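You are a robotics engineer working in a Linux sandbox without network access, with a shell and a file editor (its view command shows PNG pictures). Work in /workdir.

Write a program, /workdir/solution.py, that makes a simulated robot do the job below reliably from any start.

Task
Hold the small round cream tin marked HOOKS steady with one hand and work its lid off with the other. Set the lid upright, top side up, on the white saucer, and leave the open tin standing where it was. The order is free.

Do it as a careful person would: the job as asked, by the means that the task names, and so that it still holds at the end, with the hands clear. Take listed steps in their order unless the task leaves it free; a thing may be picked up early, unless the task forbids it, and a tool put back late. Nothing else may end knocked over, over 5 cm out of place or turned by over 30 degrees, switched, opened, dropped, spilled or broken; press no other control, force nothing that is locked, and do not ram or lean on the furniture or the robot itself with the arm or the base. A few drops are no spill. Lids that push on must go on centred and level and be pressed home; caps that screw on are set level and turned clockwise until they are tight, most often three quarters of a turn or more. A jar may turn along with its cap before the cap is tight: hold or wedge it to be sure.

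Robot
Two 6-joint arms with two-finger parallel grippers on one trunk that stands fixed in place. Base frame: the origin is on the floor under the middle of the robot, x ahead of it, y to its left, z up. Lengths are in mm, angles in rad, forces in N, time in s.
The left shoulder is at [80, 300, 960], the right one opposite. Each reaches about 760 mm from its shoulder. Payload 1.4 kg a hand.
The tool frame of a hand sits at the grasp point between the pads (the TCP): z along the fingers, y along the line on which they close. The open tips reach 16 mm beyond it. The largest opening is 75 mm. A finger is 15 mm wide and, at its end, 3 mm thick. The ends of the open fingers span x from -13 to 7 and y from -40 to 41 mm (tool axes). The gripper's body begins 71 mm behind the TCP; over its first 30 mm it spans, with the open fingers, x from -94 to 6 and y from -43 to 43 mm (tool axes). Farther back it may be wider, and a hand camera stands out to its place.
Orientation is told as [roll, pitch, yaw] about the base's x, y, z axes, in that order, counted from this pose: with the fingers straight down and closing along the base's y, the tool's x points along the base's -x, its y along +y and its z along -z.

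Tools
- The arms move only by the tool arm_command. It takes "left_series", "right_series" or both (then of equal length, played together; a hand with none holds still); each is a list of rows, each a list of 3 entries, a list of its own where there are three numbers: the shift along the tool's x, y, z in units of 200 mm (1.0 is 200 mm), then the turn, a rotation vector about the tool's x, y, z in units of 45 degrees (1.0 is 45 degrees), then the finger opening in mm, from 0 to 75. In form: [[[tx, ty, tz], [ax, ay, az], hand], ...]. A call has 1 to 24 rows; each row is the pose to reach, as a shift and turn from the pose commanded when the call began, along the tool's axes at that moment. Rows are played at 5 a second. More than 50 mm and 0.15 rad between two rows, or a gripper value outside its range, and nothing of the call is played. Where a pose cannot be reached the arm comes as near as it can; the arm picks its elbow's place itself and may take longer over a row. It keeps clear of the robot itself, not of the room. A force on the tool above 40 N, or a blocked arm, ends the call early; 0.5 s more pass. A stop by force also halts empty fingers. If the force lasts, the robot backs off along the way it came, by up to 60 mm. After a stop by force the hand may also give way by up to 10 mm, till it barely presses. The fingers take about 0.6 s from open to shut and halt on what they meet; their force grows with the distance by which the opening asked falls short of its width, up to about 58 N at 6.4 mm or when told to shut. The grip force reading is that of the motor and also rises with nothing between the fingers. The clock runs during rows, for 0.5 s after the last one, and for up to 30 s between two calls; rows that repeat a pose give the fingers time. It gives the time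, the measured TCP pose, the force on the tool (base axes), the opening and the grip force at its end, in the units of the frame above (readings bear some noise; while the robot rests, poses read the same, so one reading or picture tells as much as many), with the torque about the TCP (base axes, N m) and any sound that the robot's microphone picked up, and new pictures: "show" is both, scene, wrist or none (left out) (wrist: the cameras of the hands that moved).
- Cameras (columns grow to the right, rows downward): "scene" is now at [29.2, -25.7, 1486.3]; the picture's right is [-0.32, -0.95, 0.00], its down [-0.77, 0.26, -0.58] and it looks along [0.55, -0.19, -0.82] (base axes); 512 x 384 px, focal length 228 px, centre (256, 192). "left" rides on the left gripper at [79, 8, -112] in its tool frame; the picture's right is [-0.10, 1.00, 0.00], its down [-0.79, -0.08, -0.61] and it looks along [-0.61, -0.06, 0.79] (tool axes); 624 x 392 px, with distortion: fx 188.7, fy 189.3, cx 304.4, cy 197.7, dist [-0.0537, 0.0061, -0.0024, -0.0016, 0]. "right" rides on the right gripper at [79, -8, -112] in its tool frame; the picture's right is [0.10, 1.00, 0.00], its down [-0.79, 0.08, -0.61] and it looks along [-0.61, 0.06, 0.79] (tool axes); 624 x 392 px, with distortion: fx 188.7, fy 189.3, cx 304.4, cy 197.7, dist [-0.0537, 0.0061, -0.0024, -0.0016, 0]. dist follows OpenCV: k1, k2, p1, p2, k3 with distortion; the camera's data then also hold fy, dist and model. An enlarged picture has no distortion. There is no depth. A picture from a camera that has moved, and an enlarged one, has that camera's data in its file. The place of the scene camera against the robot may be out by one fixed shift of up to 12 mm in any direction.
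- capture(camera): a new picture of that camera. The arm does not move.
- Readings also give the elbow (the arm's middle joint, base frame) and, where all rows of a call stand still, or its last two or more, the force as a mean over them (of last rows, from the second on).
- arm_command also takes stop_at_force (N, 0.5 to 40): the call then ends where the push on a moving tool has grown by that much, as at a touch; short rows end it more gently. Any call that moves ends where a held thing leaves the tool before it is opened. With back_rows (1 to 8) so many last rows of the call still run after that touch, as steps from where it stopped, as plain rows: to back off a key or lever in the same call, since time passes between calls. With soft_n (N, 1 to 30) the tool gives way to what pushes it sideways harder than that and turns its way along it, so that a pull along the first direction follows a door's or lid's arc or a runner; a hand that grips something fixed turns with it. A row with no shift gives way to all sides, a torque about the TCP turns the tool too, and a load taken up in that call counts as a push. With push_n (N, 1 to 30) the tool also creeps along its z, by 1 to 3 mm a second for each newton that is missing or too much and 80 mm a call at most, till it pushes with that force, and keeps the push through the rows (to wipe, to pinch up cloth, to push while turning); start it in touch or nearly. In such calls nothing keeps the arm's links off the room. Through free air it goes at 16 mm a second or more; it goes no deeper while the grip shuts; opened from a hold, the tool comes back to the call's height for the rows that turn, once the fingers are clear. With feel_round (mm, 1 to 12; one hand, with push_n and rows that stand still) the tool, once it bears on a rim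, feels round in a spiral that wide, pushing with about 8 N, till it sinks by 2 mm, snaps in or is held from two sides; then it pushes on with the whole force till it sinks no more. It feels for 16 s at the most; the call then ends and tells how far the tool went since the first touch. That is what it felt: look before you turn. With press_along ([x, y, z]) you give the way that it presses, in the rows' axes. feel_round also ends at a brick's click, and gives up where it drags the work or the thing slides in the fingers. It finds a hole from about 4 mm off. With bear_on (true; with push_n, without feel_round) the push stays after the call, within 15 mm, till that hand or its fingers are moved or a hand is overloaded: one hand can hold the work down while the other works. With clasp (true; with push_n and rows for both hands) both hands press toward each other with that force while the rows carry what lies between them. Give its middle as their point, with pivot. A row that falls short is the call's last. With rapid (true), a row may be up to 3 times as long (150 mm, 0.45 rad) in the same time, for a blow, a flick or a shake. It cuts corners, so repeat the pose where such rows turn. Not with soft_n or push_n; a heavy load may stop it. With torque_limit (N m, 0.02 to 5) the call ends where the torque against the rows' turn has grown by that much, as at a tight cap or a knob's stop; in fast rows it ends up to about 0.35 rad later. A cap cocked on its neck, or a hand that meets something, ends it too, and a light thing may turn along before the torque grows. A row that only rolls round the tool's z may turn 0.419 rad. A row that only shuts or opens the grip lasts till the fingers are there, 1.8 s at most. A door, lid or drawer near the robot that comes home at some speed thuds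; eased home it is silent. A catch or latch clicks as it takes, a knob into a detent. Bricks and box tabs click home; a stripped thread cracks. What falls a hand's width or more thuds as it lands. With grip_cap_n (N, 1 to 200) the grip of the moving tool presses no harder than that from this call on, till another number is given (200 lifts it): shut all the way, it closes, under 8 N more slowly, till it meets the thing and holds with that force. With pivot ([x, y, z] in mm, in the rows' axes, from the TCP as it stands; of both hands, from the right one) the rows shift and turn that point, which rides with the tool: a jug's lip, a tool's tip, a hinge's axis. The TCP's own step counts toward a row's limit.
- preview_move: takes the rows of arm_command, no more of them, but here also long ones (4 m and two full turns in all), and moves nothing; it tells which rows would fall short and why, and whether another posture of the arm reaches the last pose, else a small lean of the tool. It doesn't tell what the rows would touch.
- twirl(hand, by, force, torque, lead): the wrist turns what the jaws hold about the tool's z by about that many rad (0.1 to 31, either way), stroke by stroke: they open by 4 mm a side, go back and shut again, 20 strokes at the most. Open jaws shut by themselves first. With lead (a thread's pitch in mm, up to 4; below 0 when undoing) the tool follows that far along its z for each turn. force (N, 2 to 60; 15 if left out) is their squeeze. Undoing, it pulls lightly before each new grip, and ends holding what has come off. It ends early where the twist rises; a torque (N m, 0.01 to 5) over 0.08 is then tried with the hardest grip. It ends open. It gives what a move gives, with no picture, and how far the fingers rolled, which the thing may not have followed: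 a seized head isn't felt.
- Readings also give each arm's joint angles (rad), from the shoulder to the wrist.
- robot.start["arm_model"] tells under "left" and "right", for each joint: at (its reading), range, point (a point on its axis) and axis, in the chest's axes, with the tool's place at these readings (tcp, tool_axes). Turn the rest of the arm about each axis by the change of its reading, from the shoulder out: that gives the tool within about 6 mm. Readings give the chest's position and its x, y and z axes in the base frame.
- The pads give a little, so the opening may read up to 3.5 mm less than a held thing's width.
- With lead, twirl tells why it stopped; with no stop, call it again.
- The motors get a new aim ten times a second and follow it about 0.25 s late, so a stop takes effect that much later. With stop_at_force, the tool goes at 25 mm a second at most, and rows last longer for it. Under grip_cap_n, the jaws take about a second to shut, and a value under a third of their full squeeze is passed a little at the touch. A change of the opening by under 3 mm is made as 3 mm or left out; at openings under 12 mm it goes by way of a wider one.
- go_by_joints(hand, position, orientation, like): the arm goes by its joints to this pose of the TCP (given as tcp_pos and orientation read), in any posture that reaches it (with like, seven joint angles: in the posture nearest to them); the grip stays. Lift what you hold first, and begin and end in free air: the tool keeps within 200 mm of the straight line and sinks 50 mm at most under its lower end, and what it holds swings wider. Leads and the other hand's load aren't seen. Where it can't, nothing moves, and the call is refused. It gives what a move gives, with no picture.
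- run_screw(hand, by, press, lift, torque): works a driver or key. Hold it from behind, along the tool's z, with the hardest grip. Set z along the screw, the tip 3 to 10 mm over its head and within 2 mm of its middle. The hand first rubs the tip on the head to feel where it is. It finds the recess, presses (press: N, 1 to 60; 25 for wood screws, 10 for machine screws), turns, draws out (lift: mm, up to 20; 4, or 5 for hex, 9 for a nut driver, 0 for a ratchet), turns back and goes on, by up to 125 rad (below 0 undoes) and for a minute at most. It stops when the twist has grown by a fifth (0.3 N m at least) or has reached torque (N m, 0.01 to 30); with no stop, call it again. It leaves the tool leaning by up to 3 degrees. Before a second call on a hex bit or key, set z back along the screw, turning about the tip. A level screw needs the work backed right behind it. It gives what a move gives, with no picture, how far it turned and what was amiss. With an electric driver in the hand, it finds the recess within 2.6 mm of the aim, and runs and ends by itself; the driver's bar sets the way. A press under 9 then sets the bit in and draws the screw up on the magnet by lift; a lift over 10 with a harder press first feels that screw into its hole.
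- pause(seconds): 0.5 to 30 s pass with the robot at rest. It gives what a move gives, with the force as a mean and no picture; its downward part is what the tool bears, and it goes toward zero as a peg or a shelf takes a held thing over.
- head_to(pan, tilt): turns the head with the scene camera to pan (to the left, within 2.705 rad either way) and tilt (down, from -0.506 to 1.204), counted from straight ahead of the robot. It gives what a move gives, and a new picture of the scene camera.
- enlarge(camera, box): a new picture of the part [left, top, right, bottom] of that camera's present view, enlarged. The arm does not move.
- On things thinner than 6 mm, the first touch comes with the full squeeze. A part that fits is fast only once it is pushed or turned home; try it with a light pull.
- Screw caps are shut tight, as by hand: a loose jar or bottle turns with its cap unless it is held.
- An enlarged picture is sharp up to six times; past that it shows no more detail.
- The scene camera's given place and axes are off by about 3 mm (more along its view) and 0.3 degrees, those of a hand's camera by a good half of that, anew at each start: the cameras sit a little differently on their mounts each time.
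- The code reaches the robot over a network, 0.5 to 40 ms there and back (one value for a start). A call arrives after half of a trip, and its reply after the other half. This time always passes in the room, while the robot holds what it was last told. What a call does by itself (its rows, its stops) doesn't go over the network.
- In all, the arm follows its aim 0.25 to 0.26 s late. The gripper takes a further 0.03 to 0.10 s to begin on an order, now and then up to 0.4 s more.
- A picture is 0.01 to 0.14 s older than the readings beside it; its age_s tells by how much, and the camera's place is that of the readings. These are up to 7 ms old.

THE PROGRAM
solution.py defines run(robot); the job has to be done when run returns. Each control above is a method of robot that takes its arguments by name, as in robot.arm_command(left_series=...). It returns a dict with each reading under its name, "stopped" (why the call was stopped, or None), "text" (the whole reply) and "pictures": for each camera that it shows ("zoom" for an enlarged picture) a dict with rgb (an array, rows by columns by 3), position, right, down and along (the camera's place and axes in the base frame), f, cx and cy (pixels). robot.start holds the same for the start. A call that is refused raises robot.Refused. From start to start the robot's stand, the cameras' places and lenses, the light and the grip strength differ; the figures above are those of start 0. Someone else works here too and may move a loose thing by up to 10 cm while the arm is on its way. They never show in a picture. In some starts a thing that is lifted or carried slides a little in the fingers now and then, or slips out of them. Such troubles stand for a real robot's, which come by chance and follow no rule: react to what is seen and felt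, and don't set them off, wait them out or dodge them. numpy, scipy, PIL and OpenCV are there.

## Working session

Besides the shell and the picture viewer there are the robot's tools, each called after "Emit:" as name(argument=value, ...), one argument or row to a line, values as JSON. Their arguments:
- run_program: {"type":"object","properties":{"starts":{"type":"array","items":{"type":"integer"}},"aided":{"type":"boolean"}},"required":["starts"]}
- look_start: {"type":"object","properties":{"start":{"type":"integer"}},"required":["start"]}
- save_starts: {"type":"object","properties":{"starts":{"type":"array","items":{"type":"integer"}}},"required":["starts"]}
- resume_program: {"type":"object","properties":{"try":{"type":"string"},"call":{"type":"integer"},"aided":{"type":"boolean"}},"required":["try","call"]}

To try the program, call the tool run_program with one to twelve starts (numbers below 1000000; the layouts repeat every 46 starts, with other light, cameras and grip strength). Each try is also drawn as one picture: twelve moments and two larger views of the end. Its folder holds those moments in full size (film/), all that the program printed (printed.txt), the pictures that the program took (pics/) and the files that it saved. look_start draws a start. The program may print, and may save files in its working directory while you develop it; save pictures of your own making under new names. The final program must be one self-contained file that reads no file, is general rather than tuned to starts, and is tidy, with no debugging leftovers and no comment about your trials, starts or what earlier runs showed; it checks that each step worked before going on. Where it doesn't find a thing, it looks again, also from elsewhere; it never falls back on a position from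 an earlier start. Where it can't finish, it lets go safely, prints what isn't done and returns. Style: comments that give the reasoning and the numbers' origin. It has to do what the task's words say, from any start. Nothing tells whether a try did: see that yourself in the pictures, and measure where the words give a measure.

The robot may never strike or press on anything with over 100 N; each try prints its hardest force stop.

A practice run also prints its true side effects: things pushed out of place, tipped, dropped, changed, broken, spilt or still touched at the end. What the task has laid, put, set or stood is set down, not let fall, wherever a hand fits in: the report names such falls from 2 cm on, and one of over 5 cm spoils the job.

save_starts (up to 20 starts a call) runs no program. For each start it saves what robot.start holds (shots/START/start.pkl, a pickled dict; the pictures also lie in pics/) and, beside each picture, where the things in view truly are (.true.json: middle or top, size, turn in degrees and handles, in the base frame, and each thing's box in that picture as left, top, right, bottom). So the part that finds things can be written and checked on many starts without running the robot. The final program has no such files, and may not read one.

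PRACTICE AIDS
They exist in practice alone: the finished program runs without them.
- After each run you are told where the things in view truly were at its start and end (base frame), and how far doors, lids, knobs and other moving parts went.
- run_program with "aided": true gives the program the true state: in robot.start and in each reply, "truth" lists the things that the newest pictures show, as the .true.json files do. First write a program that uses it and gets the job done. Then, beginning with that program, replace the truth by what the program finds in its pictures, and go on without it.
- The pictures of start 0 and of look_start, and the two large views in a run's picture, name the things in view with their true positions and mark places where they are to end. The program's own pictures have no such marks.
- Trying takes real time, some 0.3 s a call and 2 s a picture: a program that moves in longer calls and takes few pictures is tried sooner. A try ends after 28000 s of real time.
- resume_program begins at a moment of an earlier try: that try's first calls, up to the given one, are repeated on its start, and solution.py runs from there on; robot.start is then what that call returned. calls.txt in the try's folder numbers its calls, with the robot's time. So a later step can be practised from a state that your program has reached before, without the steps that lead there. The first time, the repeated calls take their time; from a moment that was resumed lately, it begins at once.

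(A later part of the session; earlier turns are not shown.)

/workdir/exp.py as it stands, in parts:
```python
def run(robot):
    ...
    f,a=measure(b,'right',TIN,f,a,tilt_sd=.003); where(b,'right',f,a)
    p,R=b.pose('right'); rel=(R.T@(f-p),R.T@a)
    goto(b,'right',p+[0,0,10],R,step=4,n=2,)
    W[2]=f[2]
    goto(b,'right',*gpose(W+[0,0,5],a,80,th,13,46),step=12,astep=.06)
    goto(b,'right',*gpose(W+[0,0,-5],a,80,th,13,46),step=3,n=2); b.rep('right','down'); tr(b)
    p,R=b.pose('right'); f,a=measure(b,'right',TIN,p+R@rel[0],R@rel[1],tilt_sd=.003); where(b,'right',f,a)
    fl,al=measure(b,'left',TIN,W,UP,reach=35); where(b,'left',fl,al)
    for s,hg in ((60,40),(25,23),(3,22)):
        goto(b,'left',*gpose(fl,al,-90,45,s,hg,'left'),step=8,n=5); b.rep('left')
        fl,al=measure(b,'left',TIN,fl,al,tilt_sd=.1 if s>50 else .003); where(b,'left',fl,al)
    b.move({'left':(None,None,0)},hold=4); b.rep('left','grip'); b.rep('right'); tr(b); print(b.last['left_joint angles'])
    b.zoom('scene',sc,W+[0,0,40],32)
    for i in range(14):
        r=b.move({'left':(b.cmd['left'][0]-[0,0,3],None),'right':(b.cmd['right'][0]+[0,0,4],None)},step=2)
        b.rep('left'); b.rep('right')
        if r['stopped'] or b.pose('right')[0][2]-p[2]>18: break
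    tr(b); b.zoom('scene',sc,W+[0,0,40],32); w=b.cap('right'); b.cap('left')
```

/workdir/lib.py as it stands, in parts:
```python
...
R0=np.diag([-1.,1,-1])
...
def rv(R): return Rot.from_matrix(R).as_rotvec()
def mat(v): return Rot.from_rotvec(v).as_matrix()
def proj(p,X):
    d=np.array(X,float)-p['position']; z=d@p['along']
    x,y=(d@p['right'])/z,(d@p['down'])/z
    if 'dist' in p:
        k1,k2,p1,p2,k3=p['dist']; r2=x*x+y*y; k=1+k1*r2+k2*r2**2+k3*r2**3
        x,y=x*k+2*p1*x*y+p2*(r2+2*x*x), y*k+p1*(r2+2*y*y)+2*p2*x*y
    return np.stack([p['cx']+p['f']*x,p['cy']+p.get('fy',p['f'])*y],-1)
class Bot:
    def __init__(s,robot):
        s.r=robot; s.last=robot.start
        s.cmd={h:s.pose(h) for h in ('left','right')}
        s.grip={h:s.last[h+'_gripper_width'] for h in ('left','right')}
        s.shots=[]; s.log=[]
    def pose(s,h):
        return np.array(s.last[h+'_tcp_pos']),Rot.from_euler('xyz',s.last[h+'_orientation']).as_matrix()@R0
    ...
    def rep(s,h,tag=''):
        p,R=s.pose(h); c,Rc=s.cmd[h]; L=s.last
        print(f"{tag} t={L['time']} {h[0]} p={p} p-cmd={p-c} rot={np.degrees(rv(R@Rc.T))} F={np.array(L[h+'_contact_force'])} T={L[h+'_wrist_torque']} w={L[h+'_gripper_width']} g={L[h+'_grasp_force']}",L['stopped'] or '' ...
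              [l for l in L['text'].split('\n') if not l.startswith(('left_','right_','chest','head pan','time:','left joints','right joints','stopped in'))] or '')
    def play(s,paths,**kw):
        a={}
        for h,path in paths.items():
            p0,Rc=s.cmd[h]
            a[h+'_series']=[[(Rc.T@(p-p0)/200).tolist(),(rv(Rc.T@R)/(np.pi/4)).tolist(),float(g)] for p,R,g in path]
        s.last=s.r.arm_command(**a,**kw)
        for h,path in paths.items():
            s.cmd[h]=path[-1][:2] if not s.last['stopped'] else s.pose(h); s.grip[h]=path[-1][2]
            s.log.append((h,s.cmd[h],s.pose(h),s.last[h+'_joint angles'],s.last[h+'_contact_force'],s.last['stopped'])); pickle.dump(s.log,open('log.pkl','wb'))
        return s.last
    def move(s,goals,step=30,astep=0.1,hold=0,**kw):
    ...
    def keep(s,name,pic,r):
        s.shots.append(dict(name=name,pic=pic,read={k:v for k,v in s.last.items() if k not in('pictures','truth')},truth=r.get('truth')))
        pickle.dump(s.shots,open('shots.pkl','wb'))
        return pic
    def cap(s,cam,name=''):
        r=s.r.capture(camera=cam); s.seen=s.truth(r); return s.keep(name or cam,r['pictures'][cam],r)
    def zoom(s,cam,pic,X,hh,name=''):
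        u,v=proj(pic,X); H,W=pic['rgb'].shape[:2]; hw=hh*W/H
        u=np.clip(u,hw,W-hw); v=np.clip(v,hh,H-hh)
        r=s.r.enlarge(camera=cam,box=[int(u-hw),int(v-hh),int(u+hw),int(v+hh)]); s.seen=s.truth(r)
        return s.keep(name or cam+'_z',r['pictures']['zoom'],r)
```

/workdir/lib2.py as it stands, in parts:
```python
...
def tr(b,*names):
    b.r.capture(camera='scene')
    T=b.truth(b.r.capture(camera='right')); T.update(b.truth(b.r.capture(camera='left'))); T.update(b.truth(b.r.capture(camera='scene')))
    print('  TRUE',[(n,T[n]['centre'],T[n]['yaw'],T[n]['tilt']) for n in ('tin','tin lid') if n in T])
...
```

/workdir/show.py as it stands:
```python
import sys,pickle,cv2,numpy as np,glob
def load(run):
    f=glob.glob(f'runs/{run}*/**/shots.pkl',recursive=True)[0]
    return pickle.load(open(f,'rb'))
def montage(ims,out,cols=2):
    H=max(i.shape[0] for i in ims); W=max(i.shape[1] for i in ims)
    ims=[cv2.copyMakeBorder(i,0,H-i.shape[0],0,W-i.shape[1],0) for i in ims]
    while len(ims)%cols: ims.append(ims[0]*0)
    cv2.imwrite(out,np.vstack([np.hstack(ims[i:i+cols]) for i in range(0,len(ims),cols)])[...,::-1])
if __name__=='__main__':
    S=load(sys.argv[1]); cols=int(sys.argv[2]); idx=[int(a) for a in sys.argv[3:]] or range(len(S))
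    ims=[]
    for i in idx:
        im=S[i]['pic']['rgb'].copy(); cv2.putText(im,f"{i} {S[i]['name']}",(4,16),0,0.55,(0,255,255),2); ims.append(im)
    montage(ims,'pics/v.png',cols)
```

View /workdir/pics/v.png

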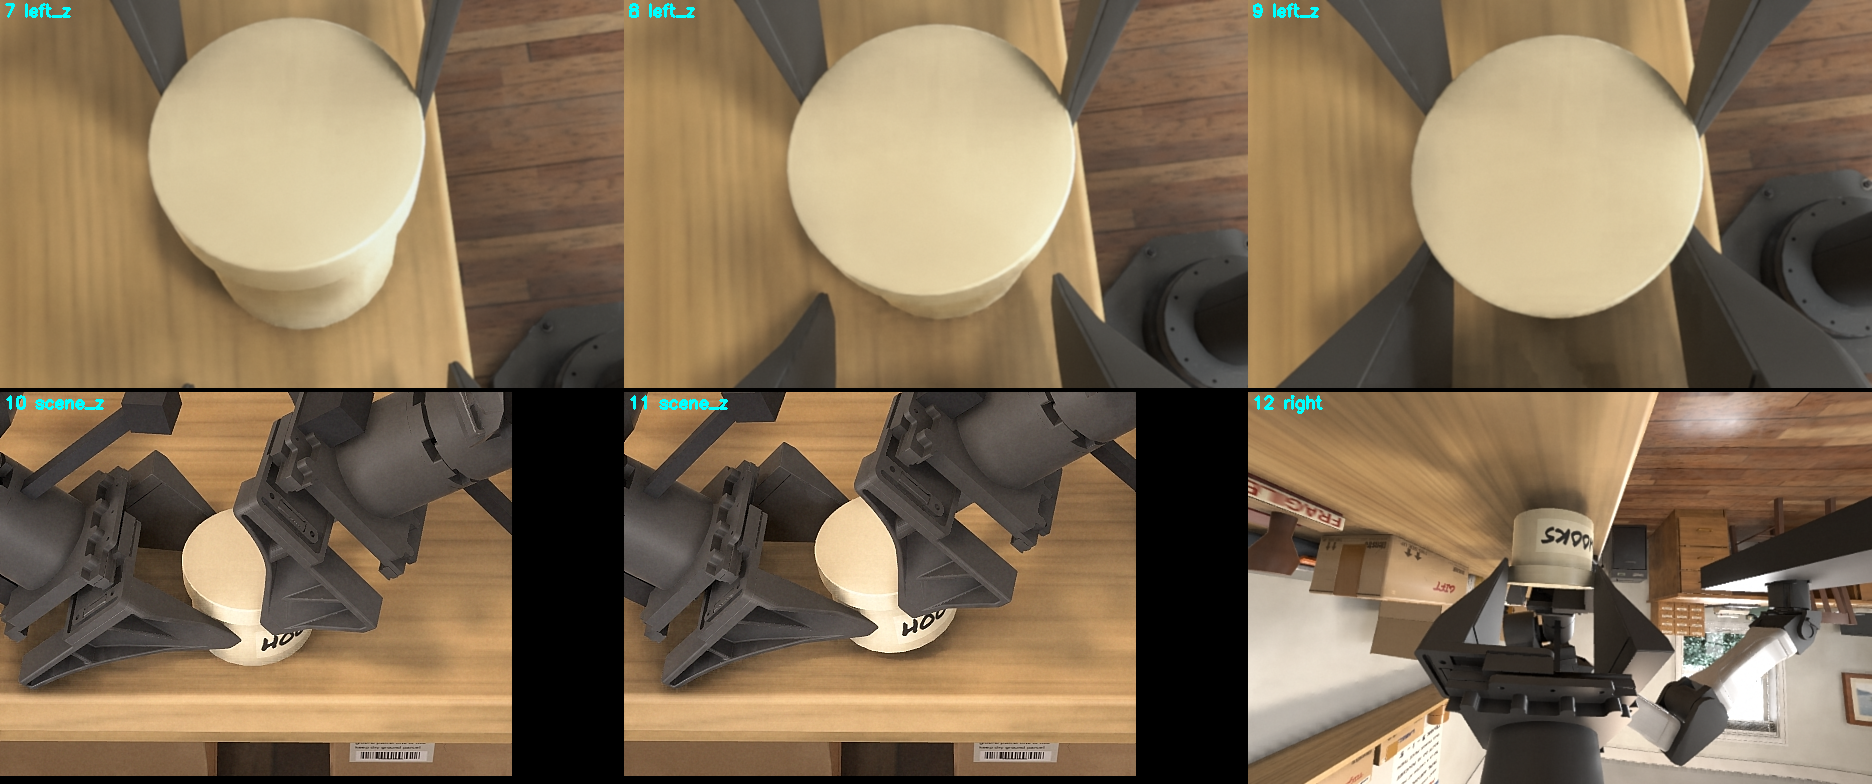

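```bash
cd /workdir; cat > fk2.py <<'E'
import pickle,sys,numpy as np,kin,glob
from lib import rv
np.set_printoptions(precision=2,suppress=True,linewidth=170)
idx=[0,1,3,4,5,6]
def jac(h,q):
    p,R=kin.fk(h,q); J=[]
    for i in idx:
        d=np.zeros(7); d[i]=1e-4; p2,R2=kin.fk(h,np.array(q)+d); J.append(np.r_[(p2-p)/1e3,rv(R2@R.T)]/1e-4)
    return np.array(J).T
L=pickle.load(open(glob.glob(f'runs/{sys.argv[1]}*/log.pkl')[0],'rb'))
for side in ('left','right'):
    A=[];B=[];E=[]
    for h,c,m,q,F,st in L:
        if h!=side: continue
        q=np.array(q); p,R=kin.fk(h,q); E.append(np.r_[p-m[0],np.degrees(rv(R@m[1].T))])
        qc,e=kin.ik(h,c[0]+p-m[0],c[1]@m[1].T@R,q); dq=(qc-q)[idx]
        A.append((np.linalg.inv(jac(h,q)).T*dq)[:3]); B.append(-np.array(F))
    K,res,_,_=np.linalg.lstsq(np.vstack(A),np.hstack(B),rcond=None)
    print(side,K,np.std(np.vstack(A)@K-np.hstack(B)),np.abs(E).max(0))
    print(np.c_[np.array(A)@K,B][-4:])
    for Kk in ([80,80,80,10,10,10],[80,80,80,40,10,10],[80,80,80,40,15,15]): print(Kk,np.std(np.vstack(A)@Kk-np.hstack(B)))
E
python3 fk2.py 010
```

```text
left [ 56.94  54.35  19.88  26.18 -83.08 -18.62] 3.203038476410456 [0.5  0.82 0.96 0.11 0.21 0.15]
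[[ -0.85  -2.32 -10.29   1.4   -2.9  -12.  ]
 [  0.33  -2.32 -10.72   2.2   -2.7  -12.7 ]
 [  2.79  -2.25 -10.81   3.1   -2.3  -14.6 ]
 [  1.84  -2.51 -11.79   0.3   -2.1  -14.4 ]]
[80, 80, 80, 10, 10, 10] 8.589388688647874
[80, 80, 80, 40, 10, 10] 10.242276918521734
[80, 80, 80, 40, 15, 15] 10.241716310363033
right [54.38 13.38 20.36 13.89  4.21  6.46] 3.218934357085711 [0.64 0.81 0.88 0.12 0.14 0.11]
[[ 5.31  1.2   3.67  2.7  -1.2   6.2 ]
 [ 5.98  1.27  3.98  5.6   1.5   6.9 ]
 [ 6.13  1.38  4.08  6.4   1.9   7.7 ]
 [ 6.98  1.63  4.58  6.9   1.2   8.2 ]]
[80, 80, 80, 10, 10, 10] 9.059175500144685
[80, 80, 80, 40, 10, 10] 10.183971299268347
[80, 80, 80, 40, 15, 15] 10.180098545822023
```

```bash
cd /workdir; python3 - <<'E'
s=open('lib.py').read()
s=s.replace("s.last[h+'_contact_force'],s.last['stopped'])","s.last[h+'_contact_force']+s.last[h+'_wrist_torque'],s.last['stopped'])")
open('lib.py','w').write(s)
s=open('exp.py').read()
s=s.replace("for s,hg in ((60,40),(25,23),(3,22)):","for s,hg in ((60,40),(25,21),(4,18)):").replace("-90,45,s,hg","-90,52,s,hg")
i=s.index("    for i in range(14):")
s=s[:i]+'''    P0={h:b.pose(h) for h in ('left','right')}
    for i in range(24):
        g={}
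        for h,dz in (('left',-7),('right',7)):
            pm,Rm=b.pose(h); c,Rc=b.cmd[h]; e=P0[h][0]-pm
            if h=='right': e[2]=0
            g[h]=(c+e*.8+[0,0,dz],mat(.8*rv(P0[h][1]@Rm.T))@Rc)
        r=b.move(g,step=3)
        b.rep('left'); b.rep('right')
        if r['stopped'] or (b.pose('right')[0]-P0['right'][0]-b.pose('left')[0]+P0['left'][0])[2]>25: break
        if i%5==4: tr(b); b.zoom('scene',sc,W+[0,0,40],32)
    tr(b); b.zoom('scene',sc,W+[0,0,40],32); w=b.cap('right'); b.cap('left')
'''
open('exp.py','w').write(s)
E
cat lib.py vis.py lib2.py exp.py > solution.py
```

```text
(no output)
```

Emit:
run_program(
  starts=[0],
  aided=true,
)

```text
start 0: the program ran to its end; ended at 70 s after 100 calls; force stops 0; side effects: tin is still touched; tin/cap is still touched; picture: runs/011_start0/film.png
truly, at the start (base frame, mm): tin middle [670.0, 0.0, 886.0], turned -90.0 degrees; pink-rimmed saucer middle [630.0, -200.0, 868.0], turned -90.0 degrees; marker pen middle [780.0, -310.0, 869.0], turned -82.0 degrees; tin lid middle [670.0, 0.0, 908.0], turned -90.0 degrees; contents card middle [805.0, -170.0, 860.0], turned -90.0 degrees; wrapped bundle middle [830.0, 350.0, 888.0], turned -80.0 degrees; rabbit figurine middle [809.0, 471.0, 910.0], turned 160.0 degrees
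truly, at the end (base frame, mm): tin middle [539.0, 28.0, 886.0], turned -36.0 degrees; tin lid middle [538.0, 35.0, 933.0], turned -37.0 degrees; pink-rimmed saucer middle [630.0, -200.0, 868.0], turned -90.0 degrees; rubber stamp middle [790.0, -20.0, 898.0], turned -90.0 degrees; small parcel middle [832.0, 160.0, 905.0], turned -90.0 degrees; contents card middle [805.0, -170.0, 860.0], turned -90.0 degrees; ink pad middle [875.0, -30.0, 866.0], turned -90.0 degrees; marker pen middle [780.0, -310.0, 869.0], turned -82.0 degrees; wrapped bundle middle [830.0, 350.0, 888.0], turned -80.0 degrees; parcel scale tare key middle [960.0, 90.0, 895.0], slid to -0.0 (shut 0.0, open 3.0)
truly, parts that move: parcel scale tare key slides from 0 (shut) to 3 (open) mm: -0 at the start, -0 to -0 on the way, -0 at the end; label dial turns from 0 (shut) to 180 (open) degrees: 0 at the start, 0 to 0 on the way, 0 at the end; label printer print key slides from 0 (shut) to 3 (open) mm: -0 at the start, -0 to -0 on the way, -0 at the end
.2  
 t=60.8 r p=[537.8   5.7 911.3] p-cmd=[ 7.1  6.3 15.2] rot=[ 2.  -3.   0.6] F=[-3.3 -1.7  1.6] T=[0.04, -0.13, 0.01] w=71.0 g=56.8  
 t=61.9 l p=[544.3  46.9 878.5] p-cmd=[-0.5 -0.6  5. ] rot=[-0.9  0.7  0.1] F=[-0.5  1.5  0.7] T=[0.01, 0.16, -0.05] w=65.8 g=57.9  
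 t=61.9 r p=[537.1   4.  911.8] p-cmd=[6.6 4.3 8.7] rot=[ 1.3 -2.8  0.5] F=[-6.8 -1.7 -1.4] T=[0.13, -0.27, 0.01] w=71.0 g=56.4  
 t=63.1 l p=[543.   44.9 878. ] p-cmd=[-2.4 -4.2 10.5] rot=[-2.5  0.9  0.1] F=[0.  0.3 2.5] T=[-0.08, 0.16, -0.09] w=65.8 g=57.4  
 t=63.1 r p=[535.7   1.9 912.8] p-cmd=[4.8 0.5 2.7] rot=[-0.1 -2.2  0.5] F=[-9.6 -3.  -2.2] T=[0.09, -0.26, 0.04] w=70.8 g=56.4  
 t=64.2 l p=[544.2  46.4 877.7] p-cmd=[-2.8 -5.9 15.8] rot=[-3.3  1.1  0.3] F=[-12.5   2.3   1.3] T=[-0.17, 0.17, -0.05] w=65.8 g=57.8  
 t=64.2 r p=[535.8   2.2 913.1] p-cmd=[ 3.4 -2.6 -4. ] rot=[-1.3 -1.7  0.5] F=[4.1 1.5 0.1] T=[-0.03, -0.15, 0.15] w=70.8 g=56.0  
 t=65.3 l p=[544.9  47.6 877.7] p-cmd=[-2.7 -6.7 21.2] rot=[-3.6  1.2  0.1] F=[-4.   0.6  3.7] T=[-0.04, 0.3, -0.08] w=65.5 g=57.9  
 t=65.3 r p=[536.4   3.2 913. ] p-cmd=[  2.5  -4.7 -11.1] rot=[-2.2 -1.1  0.3] F=[-1.4 -0.2 -1.8] T=[-0.2, -0.36, 0.12] w=70.8 g=55.8  
  TRUE [('tin', [537.0, 29.0, 886.0], -37.0, 0), ('tin lid', [538.0, 29.0, 908.0], -37.0, 0)]
 t=66.6 l p=[544.9  47.8 877.4] p-cmd=[-2.8 -7.5 26.3] rot=[-4.   1.3  0.1] F=[0.9 0.6 5.3] T=[-0.03, 0.42, -0.11] w=65.5 g=58.0  
 t=66.6 r p=[536.5   3.2 913.5] p-cmd=[  1.7  -7.  -17.6] rot=[-3.1 -0.7  0.1] F=[ 2.8  1.1 -3.1] T=[-0.18, -0.35, 0.13] w=70.8 g=55.9  
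 t=67.8 l p=[544.9  47.  876.9] p-cmd=[-2.9 -9.2 31. ] rot=[-4.9  1.1  0.4] F=[ 4.1 -0.5  6.5] T=[0.03, 0.54, -0.13] w=65.5 g=57.8  
 t=67.8 r p=[537.1   3.1 913.4] p-cmd=[  1.4  -9.4 -24.7] rot=[-4.1 -0.3 -0. ] F=[-8.  -4.1 -6.8] T=[-0.14, -0.52, 0.09] w=70.8 g=56.5  
 t=68.9 l p=[545.4  47.4 876.7] p-cmd=[ -2.4 -10.3  35.6] rot=[-5.8  1.2  0.4] F=[-5.9  2.2  8.2] T=[0.01, 0.49, -0.12] w=65.5 g=57.5  
 t=68.9 r p=[537.4   2.9 913.5] p-cmd=[  1.3 -12.  -31.6] rot=[-5.   0.2 -0.4] F=[-1.8 -1.7 -5.8] T=[-0.15, -0.51, 0.11] w=70.8 g=56.5  
 t=70.0 l p=[545.9  47.5 876.3] p-cmd=[ -1.6 -11.4  39.8] rot=[-6.3  0.9  0.4] F=[-9.9  2.1  7.5] T=[-0.05, 0.34, 0.01] w=65.5 g=57.4  ['heard: pop']
 t=70.0 r p=[536.3  10.4 935.4] p-cmd=[  0.   -7.1 -16.7] rot=[-1.8  1.2 -0.5] F=[-0.1 -0.2 -1.7] T=[-0.14, -0.06, -0.03] w=70.8 g=55.9  ['heard: pop']
  TRUE [('tin', [539.0, 28.0, 886.0], -36.0, 0), ('tin lid', [538.0, 35.0, 933.0], -37.0, 4)]
```

```bash
cd /workdir; sed -n 16,28p runs/011_start0/printed.txt | cut -c1-170; python3 show.py 011 2 10 12 13 14; cat > fk3.py <<'E'
exec(open('fk2.py').read().split("for side in")[0])
for side in ('left','right'):
    for h,c,m,q,F,st in L[-12:]:
        if h!=side: continue
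        q=np.array(q); p,R=kin.fk(h,q)
        qc,e=kin.ik(h,c[0]+p-m[0],c[1]@m[1].T@R,q); dq=(qc-q)[idx]
        print(h[0],np.round(dq*1e3).astype(int),-jac(h,q).T@F)
E
python3 fk3.py 011
```

```text
down t=39.9 r p=[537.6   6.  911.3] p-cmd=[ 6.9  6.6 22.2] rot=[ 1.9 -3.   0.5] F=[2.9 1.2 5.1] T=[-0.05, -0.08, -0.06] w=71.0 g=57.2  
  TRUE [('tin', [539.0, 32.0, 886.0], -37.0, 0), ('tin lid', [539.0, 32.0, 908.0], -37.0, 0)]
  fit right [542.3  33.3 854.2] [-0.7  1.6] 0.83
  right tip: s=13.8 side=1.1 h=49.8 th=40.3 roll=-0.2
  fit left [536.8  31.9 849.8] [ 4.7 -1. ] 0.77
  left tip: s=102.4 side=-1.1 h=120.0 th=44.3 roll=-4.9
   settle 5 [ 1.   0.1 -0.1] [ 0.1 -0.2 -0. ]
 t=46.9 l p=[539.8 105.5 899.9] p-cmd=[2.9 1.8 5.2] rot=[ 0.2 -1.2  0.2] F=[1.7 0.1 1.5] T=[0.09, -0.01, -0.02] w=75.0 g=0.1  
  fit left [541.8  31.9 850.7] [ 4.3 -1.8] 0.8
  left tip: s=60.3 side=6.4 h=37.9 th=51.2 roll=0.5
   settle 5 [ 0.   0.6 -0.8] [-0.   0.1 -0. ]
 t=52.5 l p=[544.1  70.  882.5] p-cmd=[-0.9  1.7 -7.7] rot=[0.4 0.8 0.4] F=[10.3 -0.8 -1.1] T=[0.01, 0.03, -0.04] w=75.0 g=0.0  
  fit left [542.8  31.8 853.1] [ 4.4 -2.1] 0.61
l [  0  17   0 -14  59 -13] [-2.1  -0.51 -2.48 -2.37  0.63  0.5 ]
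l [  0  16  21 -37  65 -10] [-0.8   1.27 -0.1  -0.9   0.69  0.08]
l [  0  20  31 -50  73 -11] [ 0.41  2.36  1.24 -0.11  0.74 -0.18]
l [  0  34  14 -37  87 -18] [ 0.67  3.13  2.19  0.42  0.86 -0.38]
l [  2  36  19 -42 101 -19] [-0.54  3.19  0.49 -1.34  1.2   0.09]
l [  2  41  22 -43 110 -18] [-1.48  2.66 -0.38 -1.9   1.29  0.25]
r [ -1  -2  -6   7 -24  30] [ 0.38  0.38  1.13  1.04 -0.22  0.38]
r [ -1 -10 -10   2 -35  33] [-0.45 -0.79 -0.68 -0.21 -0.22  0.31]
r [ -1 -16 -17  -2 -45  38] [ 0.2  -1.29 -0.15  0.58 -0.54  0.48]
r [ -1 -26 -18 -10 -56  46] [-0.56 -3.68 -3.95 -2.09 -0.38  0.13]
r [  0 -32 -24 -13 -67  48] [ 0.15 -2.84 -2.13 -0.63 -0.63  0.39]
r [  6 -18 -13  -9 -17  12] [ 0.09 -0.93 -0.64 -0.21 -0.27  0.04]
```

View /workdir/pics/v.png

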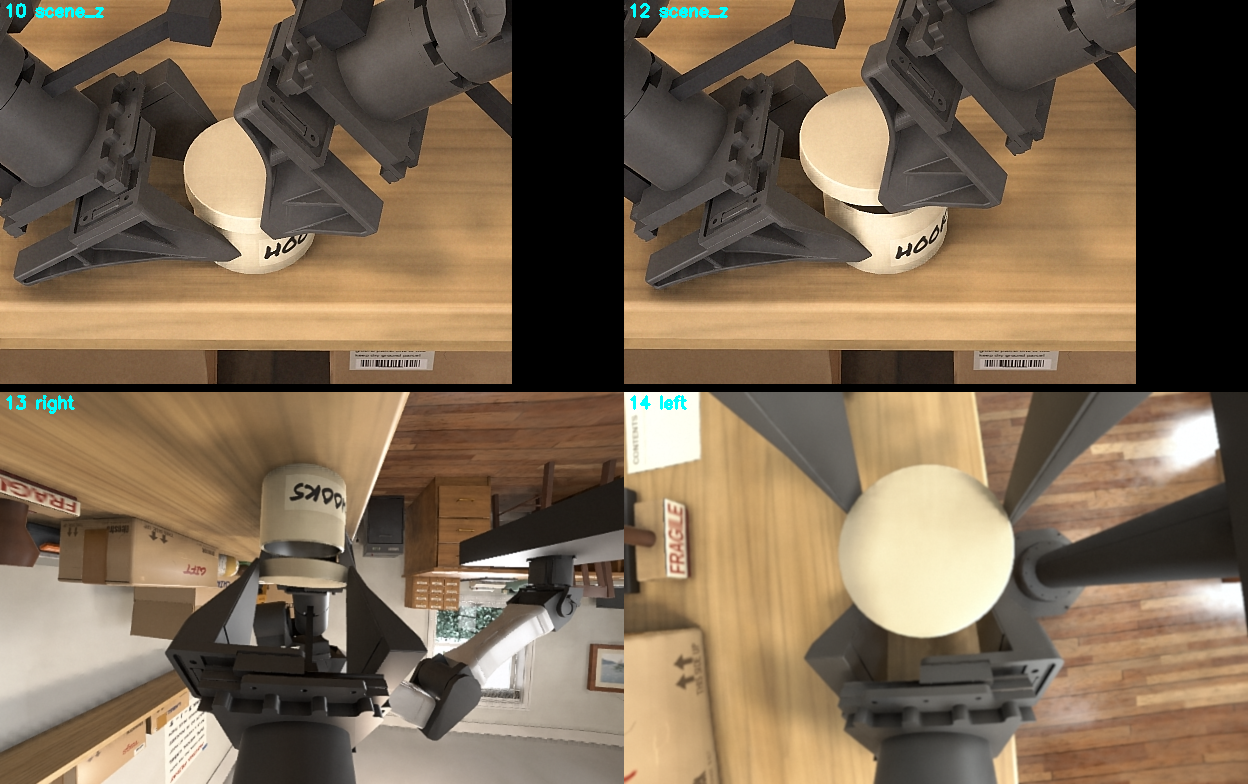

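```bash
cd /workdir; cat > exp.py <<'E'
def run(robot):
    b=Bot(robot)
    r=b.last=robot.head_to(pan=0,tilt=0.8)
    b.move({'right':([397,-340,1010],None),'left':([397,340,1010],None)})
    b.move({'right':([430,-390,1020],R0),'left':([430,390,1020],R0)})
    sc=b.cap('scene')
    uv=proj(sc,np.array([[x,y,860] for x in (470,850) for y in (-430,250)]))
    box=[*np.floor(uv.min(0)),*np.ceil(uv.max(0))]
    r=robot.enlarge(camera='scene',box=[int(v) for v in box]); b.keep('wide',r['pictures']['zoom'],r)
    for h in ('left','right'):
        w=robot.start['pictures'][h]; p,R=np.array(robot.start[h+'_tcp_pos']),R0
        b.zoom(h,w,p+R@[-10,0,0],48)
    print(box,r['pictures']['zoom']['rgb'].shape,sc['f'],w['f'],w['rgb'].shape,w.get('model'))
E
cat lib.py vis.py lib2.py exp.py > solution.py
```

```text
(no output)
```

Emit:
run_program(
  starts=[1,2,3,4,5,6,7,8,9,10,11,12],
  aided=true,
)

```text
start 1: the program ran to its end; ended at 3 s after 7 calls; force stops 0; side effects: none; picture: runs/012_start1/film.png
truly, at the start (base frame, mm): tin middle [670.0, -100.0, 886.0], turned -90.0 degrees; pink-rimmed saucer middle [630.0, -300.0, 868.0], turned -90.0 degrees; tin lid middle [670.0, -100.0, 908.0], turned -90.0 degrees; marker pen middle [780.0, -410.0, 869.0], turned -82.0 degrees; contents card middle [805.0, -270.0, 860.0], turned -90.0 degrees; rabbit figurine middle [809.0, 371.0, 910.0], turned 160.0 degrees; rubber stamp middle [790.0, -120.0, 898.0], turned -90.0 degrees; wrapped bundle middle [830.0, 250.0, 888.0], turned -80.0 degrees
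truly, at the end (base frame, mm): tin middle [670.0, -100.0, 886.0], turned -90.0 degrees; pink-rimmed saucer middle [630.0, -300.0, 868.0], turned -90.0 degrees; tin lid middle [670.0, -100.0, 908.0], turned -90.0 degrees; marker pen middle [780.0, -410.0, 869.0], turned -82.0 degrees; rabbit figurine middle [809.0, 371.0, 910.0], turned 160.0 degrees; contents card middle [805.0, -270.0, 860.0], turned -90.0 degrees
[np.float64(181.0), np.float64(163.0), np.float64(384.0), np.float64(234.0)] (384, 512, 3) 224.5 188.7 (392, 624, 3) radial

start 2: the program ran to its end; ended at 4 s after 7 calls; force stops 0; side effects: none; picture: runs/012_start2/film.png
truly, at the start (base frame, mm): tin middle [670.0, -50.0, 886.0], turned -90.0 degrees; pink-rimmed saucer middle [630.0, -250.0, 868.0], turned -90.0 degrees; tin lid middle [670.0, -50.0, 908.0], turned -90.0 degrees; marker pen middle [780.0, -360.0, 869.0], turned -82.0 degrees; contents card middle [805.0, -220.0, 860.0], turned -90.0 degrees; rabbit figurine middle [809.0, 421.0, 910.0], turned 160.0 degrees; wrapped bundle middle [830.0, 300.0, 888.0], turned -80.0 degrees
truly, at the end (base frame, mm): tin middle [670.0, -50.0, 886.0], turned -90.0 degrees; pink-rimmed saucer middle [630.0, -250.0, 868.0], turned -90.0 degrees; tin lid middle [670.0, -50.0, 908.0], turned -90.0 degrees; marker pen middle [780.0, -360.0, 869.0], turned -82.0 degrees; rabbit figurine middle [809.0, 421.0, 910.0], turned 160.0 degrees
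[np.float64(191.0), np.float64(166.0), np.float64(368.0), np.float64(229.0)] (384, 512, 3) 195.6 188.7 (392, 624, 3) radial

start 3: the program crashed; ended at 1 s after 2 calls; force stops 0; side effects: none; picture: runs/012_start3/film.png
truly, at the start (base frame, mm): tin middle [670.0, 0.0, 886.0], turned -90.0 degrees; pink-rimmed saucer middle [630.0, -200.0, 868.0], turned -90.0 degrees; marker pen middle [780.0, -310.0, 869.0], turned -82.0 degrees; tin lid middle [670.0, 0.0, 908.0], turned -90.0 degrees; contents card middle [805.0, -170.0, 860.0], turned -90.0 degrees; wrapped bundle middle [830.0, 350.0, 888.0], turned -80.0 degrees; rabbit figurine middle [809.0, 471.0, 910.0], turned 160.0 degrees
truly, at the end (base frame, mm): tin middle [670.0, 0.0, 886.0], turned -90.0 degrees; pink-rimmed saucer middle [630.0, -200.0, 868.0], turned -90.0 degrees; marker pen middle [780.0, -310.0, 869.0], turned -82.0 degrees; tin lid middle [670.0, 0.0, 908.0], turned -90.0 degrees; contents card middle [805.0, -170.0, 860.0], turned -90.0 degrees; wrapped bundle middle [830.0, 350.0, 888.0], turned -80.0 degrees; rabbit figurine middle [809.0, 471.0, 910.0], turned 160.0 degrees
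Traceback (most recent call last):
  File "solution.py", line 202, in run
    b.move({'right':([397,-340,1010],None),'left':([397,340,1010],None)})
    ~~~~~~^^^^^^^^^^^^^^^^^^^^^^^^^^^^^^^^^^^^^^^^^^^^^^^^^^^^^^^^^^^^^^^
  File "solution.py", line 51, in move
    r=s.play({h:[(p0+t*dp,mat(t*dr)@Rc,g) for t in ts[i:i+24]] for h,(p0,Rc,dp,dr,g) in G.items()},**kw)
  File "solution.py", line 38, in play
    s.last=s.r.arm_command(**a,**kw)
           ~~~~~~~~~~~~~~~^^^^^^^^^^
Refused: 75.1 is not a number from 0 to 75

start 4: the program ran to its end; ended at 4 s after 7 calls; force stops 0; side effects: none; picture: runs/012_start4/film.png
truly, at the start (base frame, mm): tin middle [670.0, -100.0, 886.0], turned -90.0 degrees; pink-rimmed saucer middle [630.0, -300.0, 868.0], turned -90.0 degrees; tin lid middle [670.0, -100.0, 908.0], turned -90.0 degrees; marker pen middle [780.0, -410.0, 869.0], turned -82.0 degrees; contents card middle [805.0, -270.0, 860.0], turned -90.0 degrees; rabbit figurine middle [809.0, 371.0, 910.0], turned 160.0 degrees; rubber stamp middle [790.0, -120.0, 898.0], turned -90.0 degrees; wrapped bundle middle [830.0, 250.0, 888.0], turned -80.0 degrees
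truly, at the end (base frame, mm): tin middle [670.0, -100.0, 886.0], turned -90.0 degrees; pink-rimmed saucer middle [630.0, -300.0, 868.0], turned -90.0 degrees; tin lid middle [670.0, -100.0, 908.0], turned -90.0 degrees; marker pen middle [780.0, -410.0, 869.0], turned -82.0 degrees; rabbit figurine middle [809.0, 371.0, 910.0], turned 160.0 degrees; contents card middle [805.0, -270.0, 860.0], turned -90.0 degrees
[np.float64(172.0), np.float64(159.0), np.float64(401.0), np.float64(240.0)] (384, 512, 3) 253.5 188.7 (392, 624, 3) radial

start 5: the program ran to its end; ended at 4 s after 7 calls; force stops 0; side effects: none; picture: runs/012_start5/film.png
truly, at the start (base frame, mm): tin middle [670.0, -50.0, 886.0], turned -90.0 degrees; pink-rimmed saucer middle [630.0, -250.0, 868.0], turned -90.0 degrees; tin lid middle [670.0, -50.0, 908.0], turned -90.0 degrees; marker pen middle [780.0, -360.0, 869.0], turned -82.0 degrees; contents card middle [805.0, -220.0, 860.0], turned -90.0 degrees; rabbit figurine middle [809.0, 421.0, 910.0], turned 160.0 degrees; wrapped bundle middle [830.0, 300.0, 888.0], turned -80.0 degrees
truly, at the end (base frame, mm): tin middle [670.0, -50.0, 886.0], turned -90.0 degrees; pink-rimmed saucer middle [630.0, -250.0, 868.0], turned -90.0 degrees; tin lid middle [670.0, -50.0, 908.0], turned -90.0 degrees; marker pen middle [780.0, -360.0, 869.0], turned -82.0 degrees; rabbit figurine middle [809.0, 421.0, 910.0], turned 160.0 degrees
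[np.float64(174.0), np.float64(159.0), np.float64(398.0), np.float64(238.0)] (384, 512, 3) 247.5 188.7 (392, 624, 3) radial

start 6: the program ran to its end; ended at 4 s after 7 calls; force stops 0; side effects: none; picture: runs/012_start6/film.png
truly, at the start (base frame, mm): tin middle [670.0, 0.0, 886.0], turned -90.0 degrees; pink-rimmed saucer middle [630.0, -200.0, 868.0], turned -90.0 degrees; marker pen middle [780.0, -310.0, 869.0], turned -82.0 degrees; tin lid middle [670.0, 0.0, 908.0], turned -90.0 degrees; contents card middle [805.0, -170.0, 860.0], turned -90.0 degrees; wrapped bundle middle [830.0, 350.0, 888.0], turned -80.0 degrees; rabbit figurine middle [809.0, 471.0, 910.0], turned 160.0 degrees
truly, at the end (base frame, mm): tin middle [670.0, 0.0, 886.0], turned -90.0 degrees; pink-rimmed saucer middle [630.0, -200.0, 868.0], turned -90.0 degrees; marker pen middle [780.0, -310.0, 869.0], turned -82.0 degrees; tin lid middle [670.0, 0.0, 908.0], turned -90.0 degrees; rabbit figurine middle [809.0, 471.0, 910.0], turned 160.0 degrees
[np.float64(173.0), np.float64(159.0), np.float64(400.0), np.float64(239.0)] (384, 512, 3) 251.2 188.7 (392, 624, 3) radial

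start 7: the program crashed; ended at 1 s after 2 calls; force stops 0; side effects: none; picture: runs/012_start7/film.png
truly, at the start (base frame, mm): tin middle [670.0, -100.0, 886.0], turned -90.0 degrees; pink-rimmed saucer middle [630.0, -300.0, 868.0], turned -90.0 degrees; tin lid middle [670.0, -100.0, 908.0], turned -90.0 degrees; marker pen middle [780.0, -410.0, 869.0], turned -82.0 degrees; contents card middle [805.0, -270.0, 860.0], turned -90.0 degrees; rabbit figurine middle [809.0, 371.0, 910.0], turned 160.0 degrees; rubber stamp middle [790.0, -120.0, 898.0], turned -90.0 degrees; wrapped bundle middle [830.0, 250.0, 888.0], turned -80.0 degrees
truly, at the end (base frame, mm): tin middle [670.0, -100.0, 886.0], turned -90.0 degrees; pink-rimmed saucer middle [630.0, -300.0, 868.0], turned -90.0 degrees; tin lid middle [670.0, -100.0, 908.0], turned -90.0 degrees; marker pen middle [780.0, -410.0, 869.0], turned -82.0 degrees; contents card middle [805.0, -270.0, 860.0], turned -90.0 degrees; rabbit figurine middle [809.0, 371.0, 910.0], turned 160.0 degrees; rubber stamp middle [790.0, -120.0, 898.0], turned -90.0 degrees; wrapped bundle middle [830.0, 250.0, 888.0], turned -80.0 degrees
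Traceback (most recent call last):
  File "solution.py", line 202, in run
    b.move({'right':([397,-340,1010],None),'left':([397,340,1010],None)})
    ~~~~~~^^^^^^^^^^^^^^^^^^^^^^^^^^^^^^^^^^^^^^^^^^^^^^^^^^^^^^^^^^^^^^^
  File "solution.py", line 51, in move
    r=s.play({h:[(p0+t*dp,mat(t*dr)@Rc,g) for t in ts[i:i+24]] for h,(p0,Rc,dp,dr,g) in G.items()},**kw)
  File "solution.py", line 38, in play
    s.last=s.r.arm_command(**a,**kw)
           ~~~~~~~~~~~~~~~^^^^^^^^^^
Refused: 75.2 is not a number from 0 to 75

start 8: the program ran to its end; ended at 4 s after 7 calls; force stops 0; side effects: none; picture: runs/012_start8/film.png
truly, at the start (base frame, mm): tin middle [670.0, -50.0, 886.0], turned -90.0 degrees; pink-rimmed saucer middle [630.0, -250.0, 868.0], turned -90.0 degrees; tin lid middle [670.0, -50.0, 908.0], turned -90.0 degrees; marker pen middle [780.0, -360.0, 869.0], turned -82.0 degrees; contents card middle [805.0, -220.0, 860.0], turned -90.0 degrees; rabbit figurine middle [809.0, 421.0, 910.0], turned 160.0 degrees; wrapped bundle middle [830.0, 300.0, 888.0], turned -80.0 degrees
truly, at the end (base frame, mm): tin middle [670.0, -50.0, 886.0], turned -90.0 degrees; pink-rimmed saucer middle [630.0, -250.0, 868.0], turned -90.0 degrees; marker pen middle [780.0, -360.0, 869.0], turned -82.0 degrees; tin lid middle [670.0, -50.0, 908.0], turned -90.0 degrees; rabbit figurine middle [809.0, 421.0, 910.0], turned 160.0 degrees; contents card middle [805.0, -220.0, 860.0], turned -90.0 degrees
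[np.float64(190.0), np.float64(166.0), np.float64(370.0), np.float64(229.0)] (384, 512, 3) 198.5 188.7 (392, 624, 3) radial

start 9: the program ran to its end; ended at 3 s after 7 calls; force stops 0; side effects: none; picture: runs/012_start9/film.png
truly, at the start (base frame, mm): tin middle [670.0, 0.0, 886.0], turned -90.0 degrees; pink-rimmed saucer middle [630.0, -200.0, 868.0], turned -90.0 degrees; marker pen middle [780.0, -310.0, 869.0], turned -82.0 degrees; tin lid middle [670.0, 0.0, 908.0], turned -90.0 degrees; contents card middle [805.0, -170.0, 860.0], turned -90.0 degrees; wrapped bundle middle [830.0, 350.0, 888.0], turned -80.0 degrees; rabbit figurine middle [809.0, 471.0, 910.0], turned 160.0 degrees
truly, at the end (base frame, mm): tin middle [670.0, 0.0, 886.0], turned -90.0 degrees; pink-rimmed saucer middle [630.0, -200.0, 868.0], turned -90.0 degrees; marker pen middle [780.0, -310.0, 869.0], turned -82.0 degrees; tin lid middle [670.0, 0.0, 908.0], turned -90.0 degrees; rabbit figurine middle [809.0, 471.0, 910.0], turned 160.0 degrees
[np.float64(174.0), np.float64(160.0), np.float64(396.0), np.float64(238.0)] (384, 512, 3) 245.2 188.7 (392, 624, 3) radial

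start 10: the program ran to its end; ended at 3 s after 7 calls; force stops 0; side effects: none; picture: runs/012_start10/film.png
truly, at the start (base frame, mm): tin middle [670.0, -100.0, 886.0], turned -90.0 degrees; pink-rimmed saucer middle [630.0, -300.0, 868.0], turned -90.0 degrees; tin lid middle [670.0, -100.0, 908.0], turned -90.0 degrees; marker pen middle [780.0, -410.0, 869.0], turned -82.0 degrees; contents card middle [805.0, -270.0, 860.0], turned -90.0 degrees; rabbit figurine middle [809.0, 371.0, 910.0], turned 160.0 degrees; rubber stamp middle [790.0, -120.0, 898.0], turned -90.0 degrees; wrapped bundle middle [830.0, 250.0, 888.0], turned -80.0 degrees
truly, at the end (base frame, mm): tin middle [670.0, -100.0, 886.0], turned -90.0 degrees; pink-rimmed saucer middle [630.0, -300.0, 868.0], turned -90.0 degrees; tin lid middle [670.0, -100.0, 908.0], turned -90.0 degrees; marker pen middle [780.0, -410.0, 869.0], turned -82.0 degrees; rabbit figurine middle [809.0, 371.0, 910.0], turned 160.0 degrees; contents card middle [805.0, -270.0, 860.0], turned -90.0 degrees
[np.float64(188.0), np.float64(165.0), np.float64(373.0), np.float64(230.0)] (384, 512, 3) 204.2 188.7 (392, 624, 3) radial

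start 11: the program crashed; ended at 1 s after 2 calls; force stops 0; side effects: none; picture: runs/012_start11/film.png
truly, at the start (base frame, mm): tin middle [670.0, -50.0, 886.0], turned -90.0 degrees; pink-rimmed saucer middle [630.0, -250.0, 868.0], turned -90.0 degrees; tin lid middle [670.0, -50.0, 908.0], turned -90.0 degrees; marker pen middle [780.0, -360.0, 869.0], turned -82.0 degrees; contents card middle [805.0, -220.0, 860.0], turned -90.0 degrees; rabbit figurine middle [809.0, 421.0, 910.0], turned 160.0 degrees; wrapped bundle middle [830.0, 300.0, 888.0], turned -80.0 degrees
truly, at the end (base frame, mm): tin middle [670.0, -50.0, 886.0], turned -90.0 degrees; pink-rimmed saucer middle [630.0, -250.0, 868.0], turned -90.0 degrees; tin lid middle [670.0, -50.0, 908.0], turned -90.0 degrees; marker pen middle [780.0, -360.0, 869.0], turned -82.0 degrees; contents card middle [805.0, -220.0, 860.0], turned -90.0 degrees; rabbit figurine middle [809.0, 421.0, 910.0], turned 160.0 degrees; wrapped bundle middle [830.0, 300.0, 888.0], turned -80.0 degrees
Traceback (most recent call last):
  File "solution.py", line 202, in run
    b.move({'right':([397,-340,1010],None),'left':([397,340,1010],None)})
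    ~~~~~~^^^^^^^^^^^^^^^^^^^^^^^^^^^^^^^^^^^^^^^^^^^^^^^^^^^^^^^^^^^^^^^
  File "solution.py", line 51, in move
    r=s.play({h:[(p0+t*dp,mat(t*dr)@Rc,g) for t in ts[i:i+24]] for h,(p0,Rc,dp,dr,g) in G.items()},**kw)
  File "solution.py", line 38, in play
    s.last=s.r.arm_command(**a,**kw)
           ~~~~~~~~~~~~~~~^^^^^^^^^^
Refused: 75.1 is not a number from 0 to 75

start 12: the program crashed; ended at 1 s after 2 calls; force stops 0; side effects: none; picture: runs/012_start12/film.png
truly, at the start (base frame, mm): tin middle [670.0, 0.0, 886.0], turned -90.0 degrees; pink-rimmed saucer middle [630.0, -200.0, 868.0], turned -90.0 degrees; marker pen middle [780.0, -310.0, 869.0], turned -82.0 degrees; tin lid middle [670.0, 0.0, 908.0], turned -90.0 degrees; contents card middle [805.0, -170.0, 860.0], turned -90.0 degrees; wrapped bundle middle [830.0, 350.0, 888.0], turned -80.0 degrees; rabbit figurine middle [809.0, 471.0, 910.0], turned 160.0 degrees
truly, at the end (base frame, mm): tin middle [670.0, 0.0, 886.0], turned -90.0 degrees; pink-rimmed saucer middle [630.0, -200.0, 868.0], turned -90.0 degrees; marker pen middle [780.0, -310.0, 869.0], turned -82.0 degrees; tin lid middle [670.0, 0.0, 908.0], turned -90.0 degrees; contents card middle [805.0, -170.0, 860.0], turned -90.0 degrees; wrapped bundle middle [830.0, 350.0, 888.0], turned -80.0 degrees; rabbit figurine middle [809.0, 471.0, 910.0], turned 160.0 degrees
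Traceback (most recent call last):
  File "solution.py", line 202, in run
    b.move({'right':([397,-340,1010],None),'left':([397,340,1010],None)})
    ~~~~~~^^^^^^^^^^^^^^^^^^^^^^^^^^^^^^^^^^^^^^^^^^^^^^^^^^^^^^^^^^^^^^^
  File "solution.py", line 51, in move
    r=s.play({h:[(p0+t*dp,mat(t*dr)@Rc,g) for t in ts[i:i+24]] for h,(p0,Rc,dp,dr,g) in G.items()},**kw)
  File "solution.py", line 38, in play
    s.last=s.r.arm_command(**a,**kw)
           ~~~~~~~~~~~~~~~^^^^^^^^^^
Refused: 75.1 is not a number from 0 to 75
```

```bash
cd /workdir; sed -i "s/s.grip={h:s.last\[h+'_gripper_width'\] for/s.grip={h:75 for/" lib.py; python3 - <<'E'
from show import *
ims=[]
for s in (1,2,4,5,8,9):
    S=load(f'012_start{s}'); ims.append(cv2.resize(S[1]['pic']['rgb'][60:320],None,fx=1,fy=1))
for s in (1,2,4):
    S=load(f'012_start{s}'); ims+= [cv2.resize(S[i]['pic']['rgb'],None,fx=.67,fy=.67) for i in (2,3)]
montage(ims,'pics/v.png',3)
E
```

```text
(no output)
```

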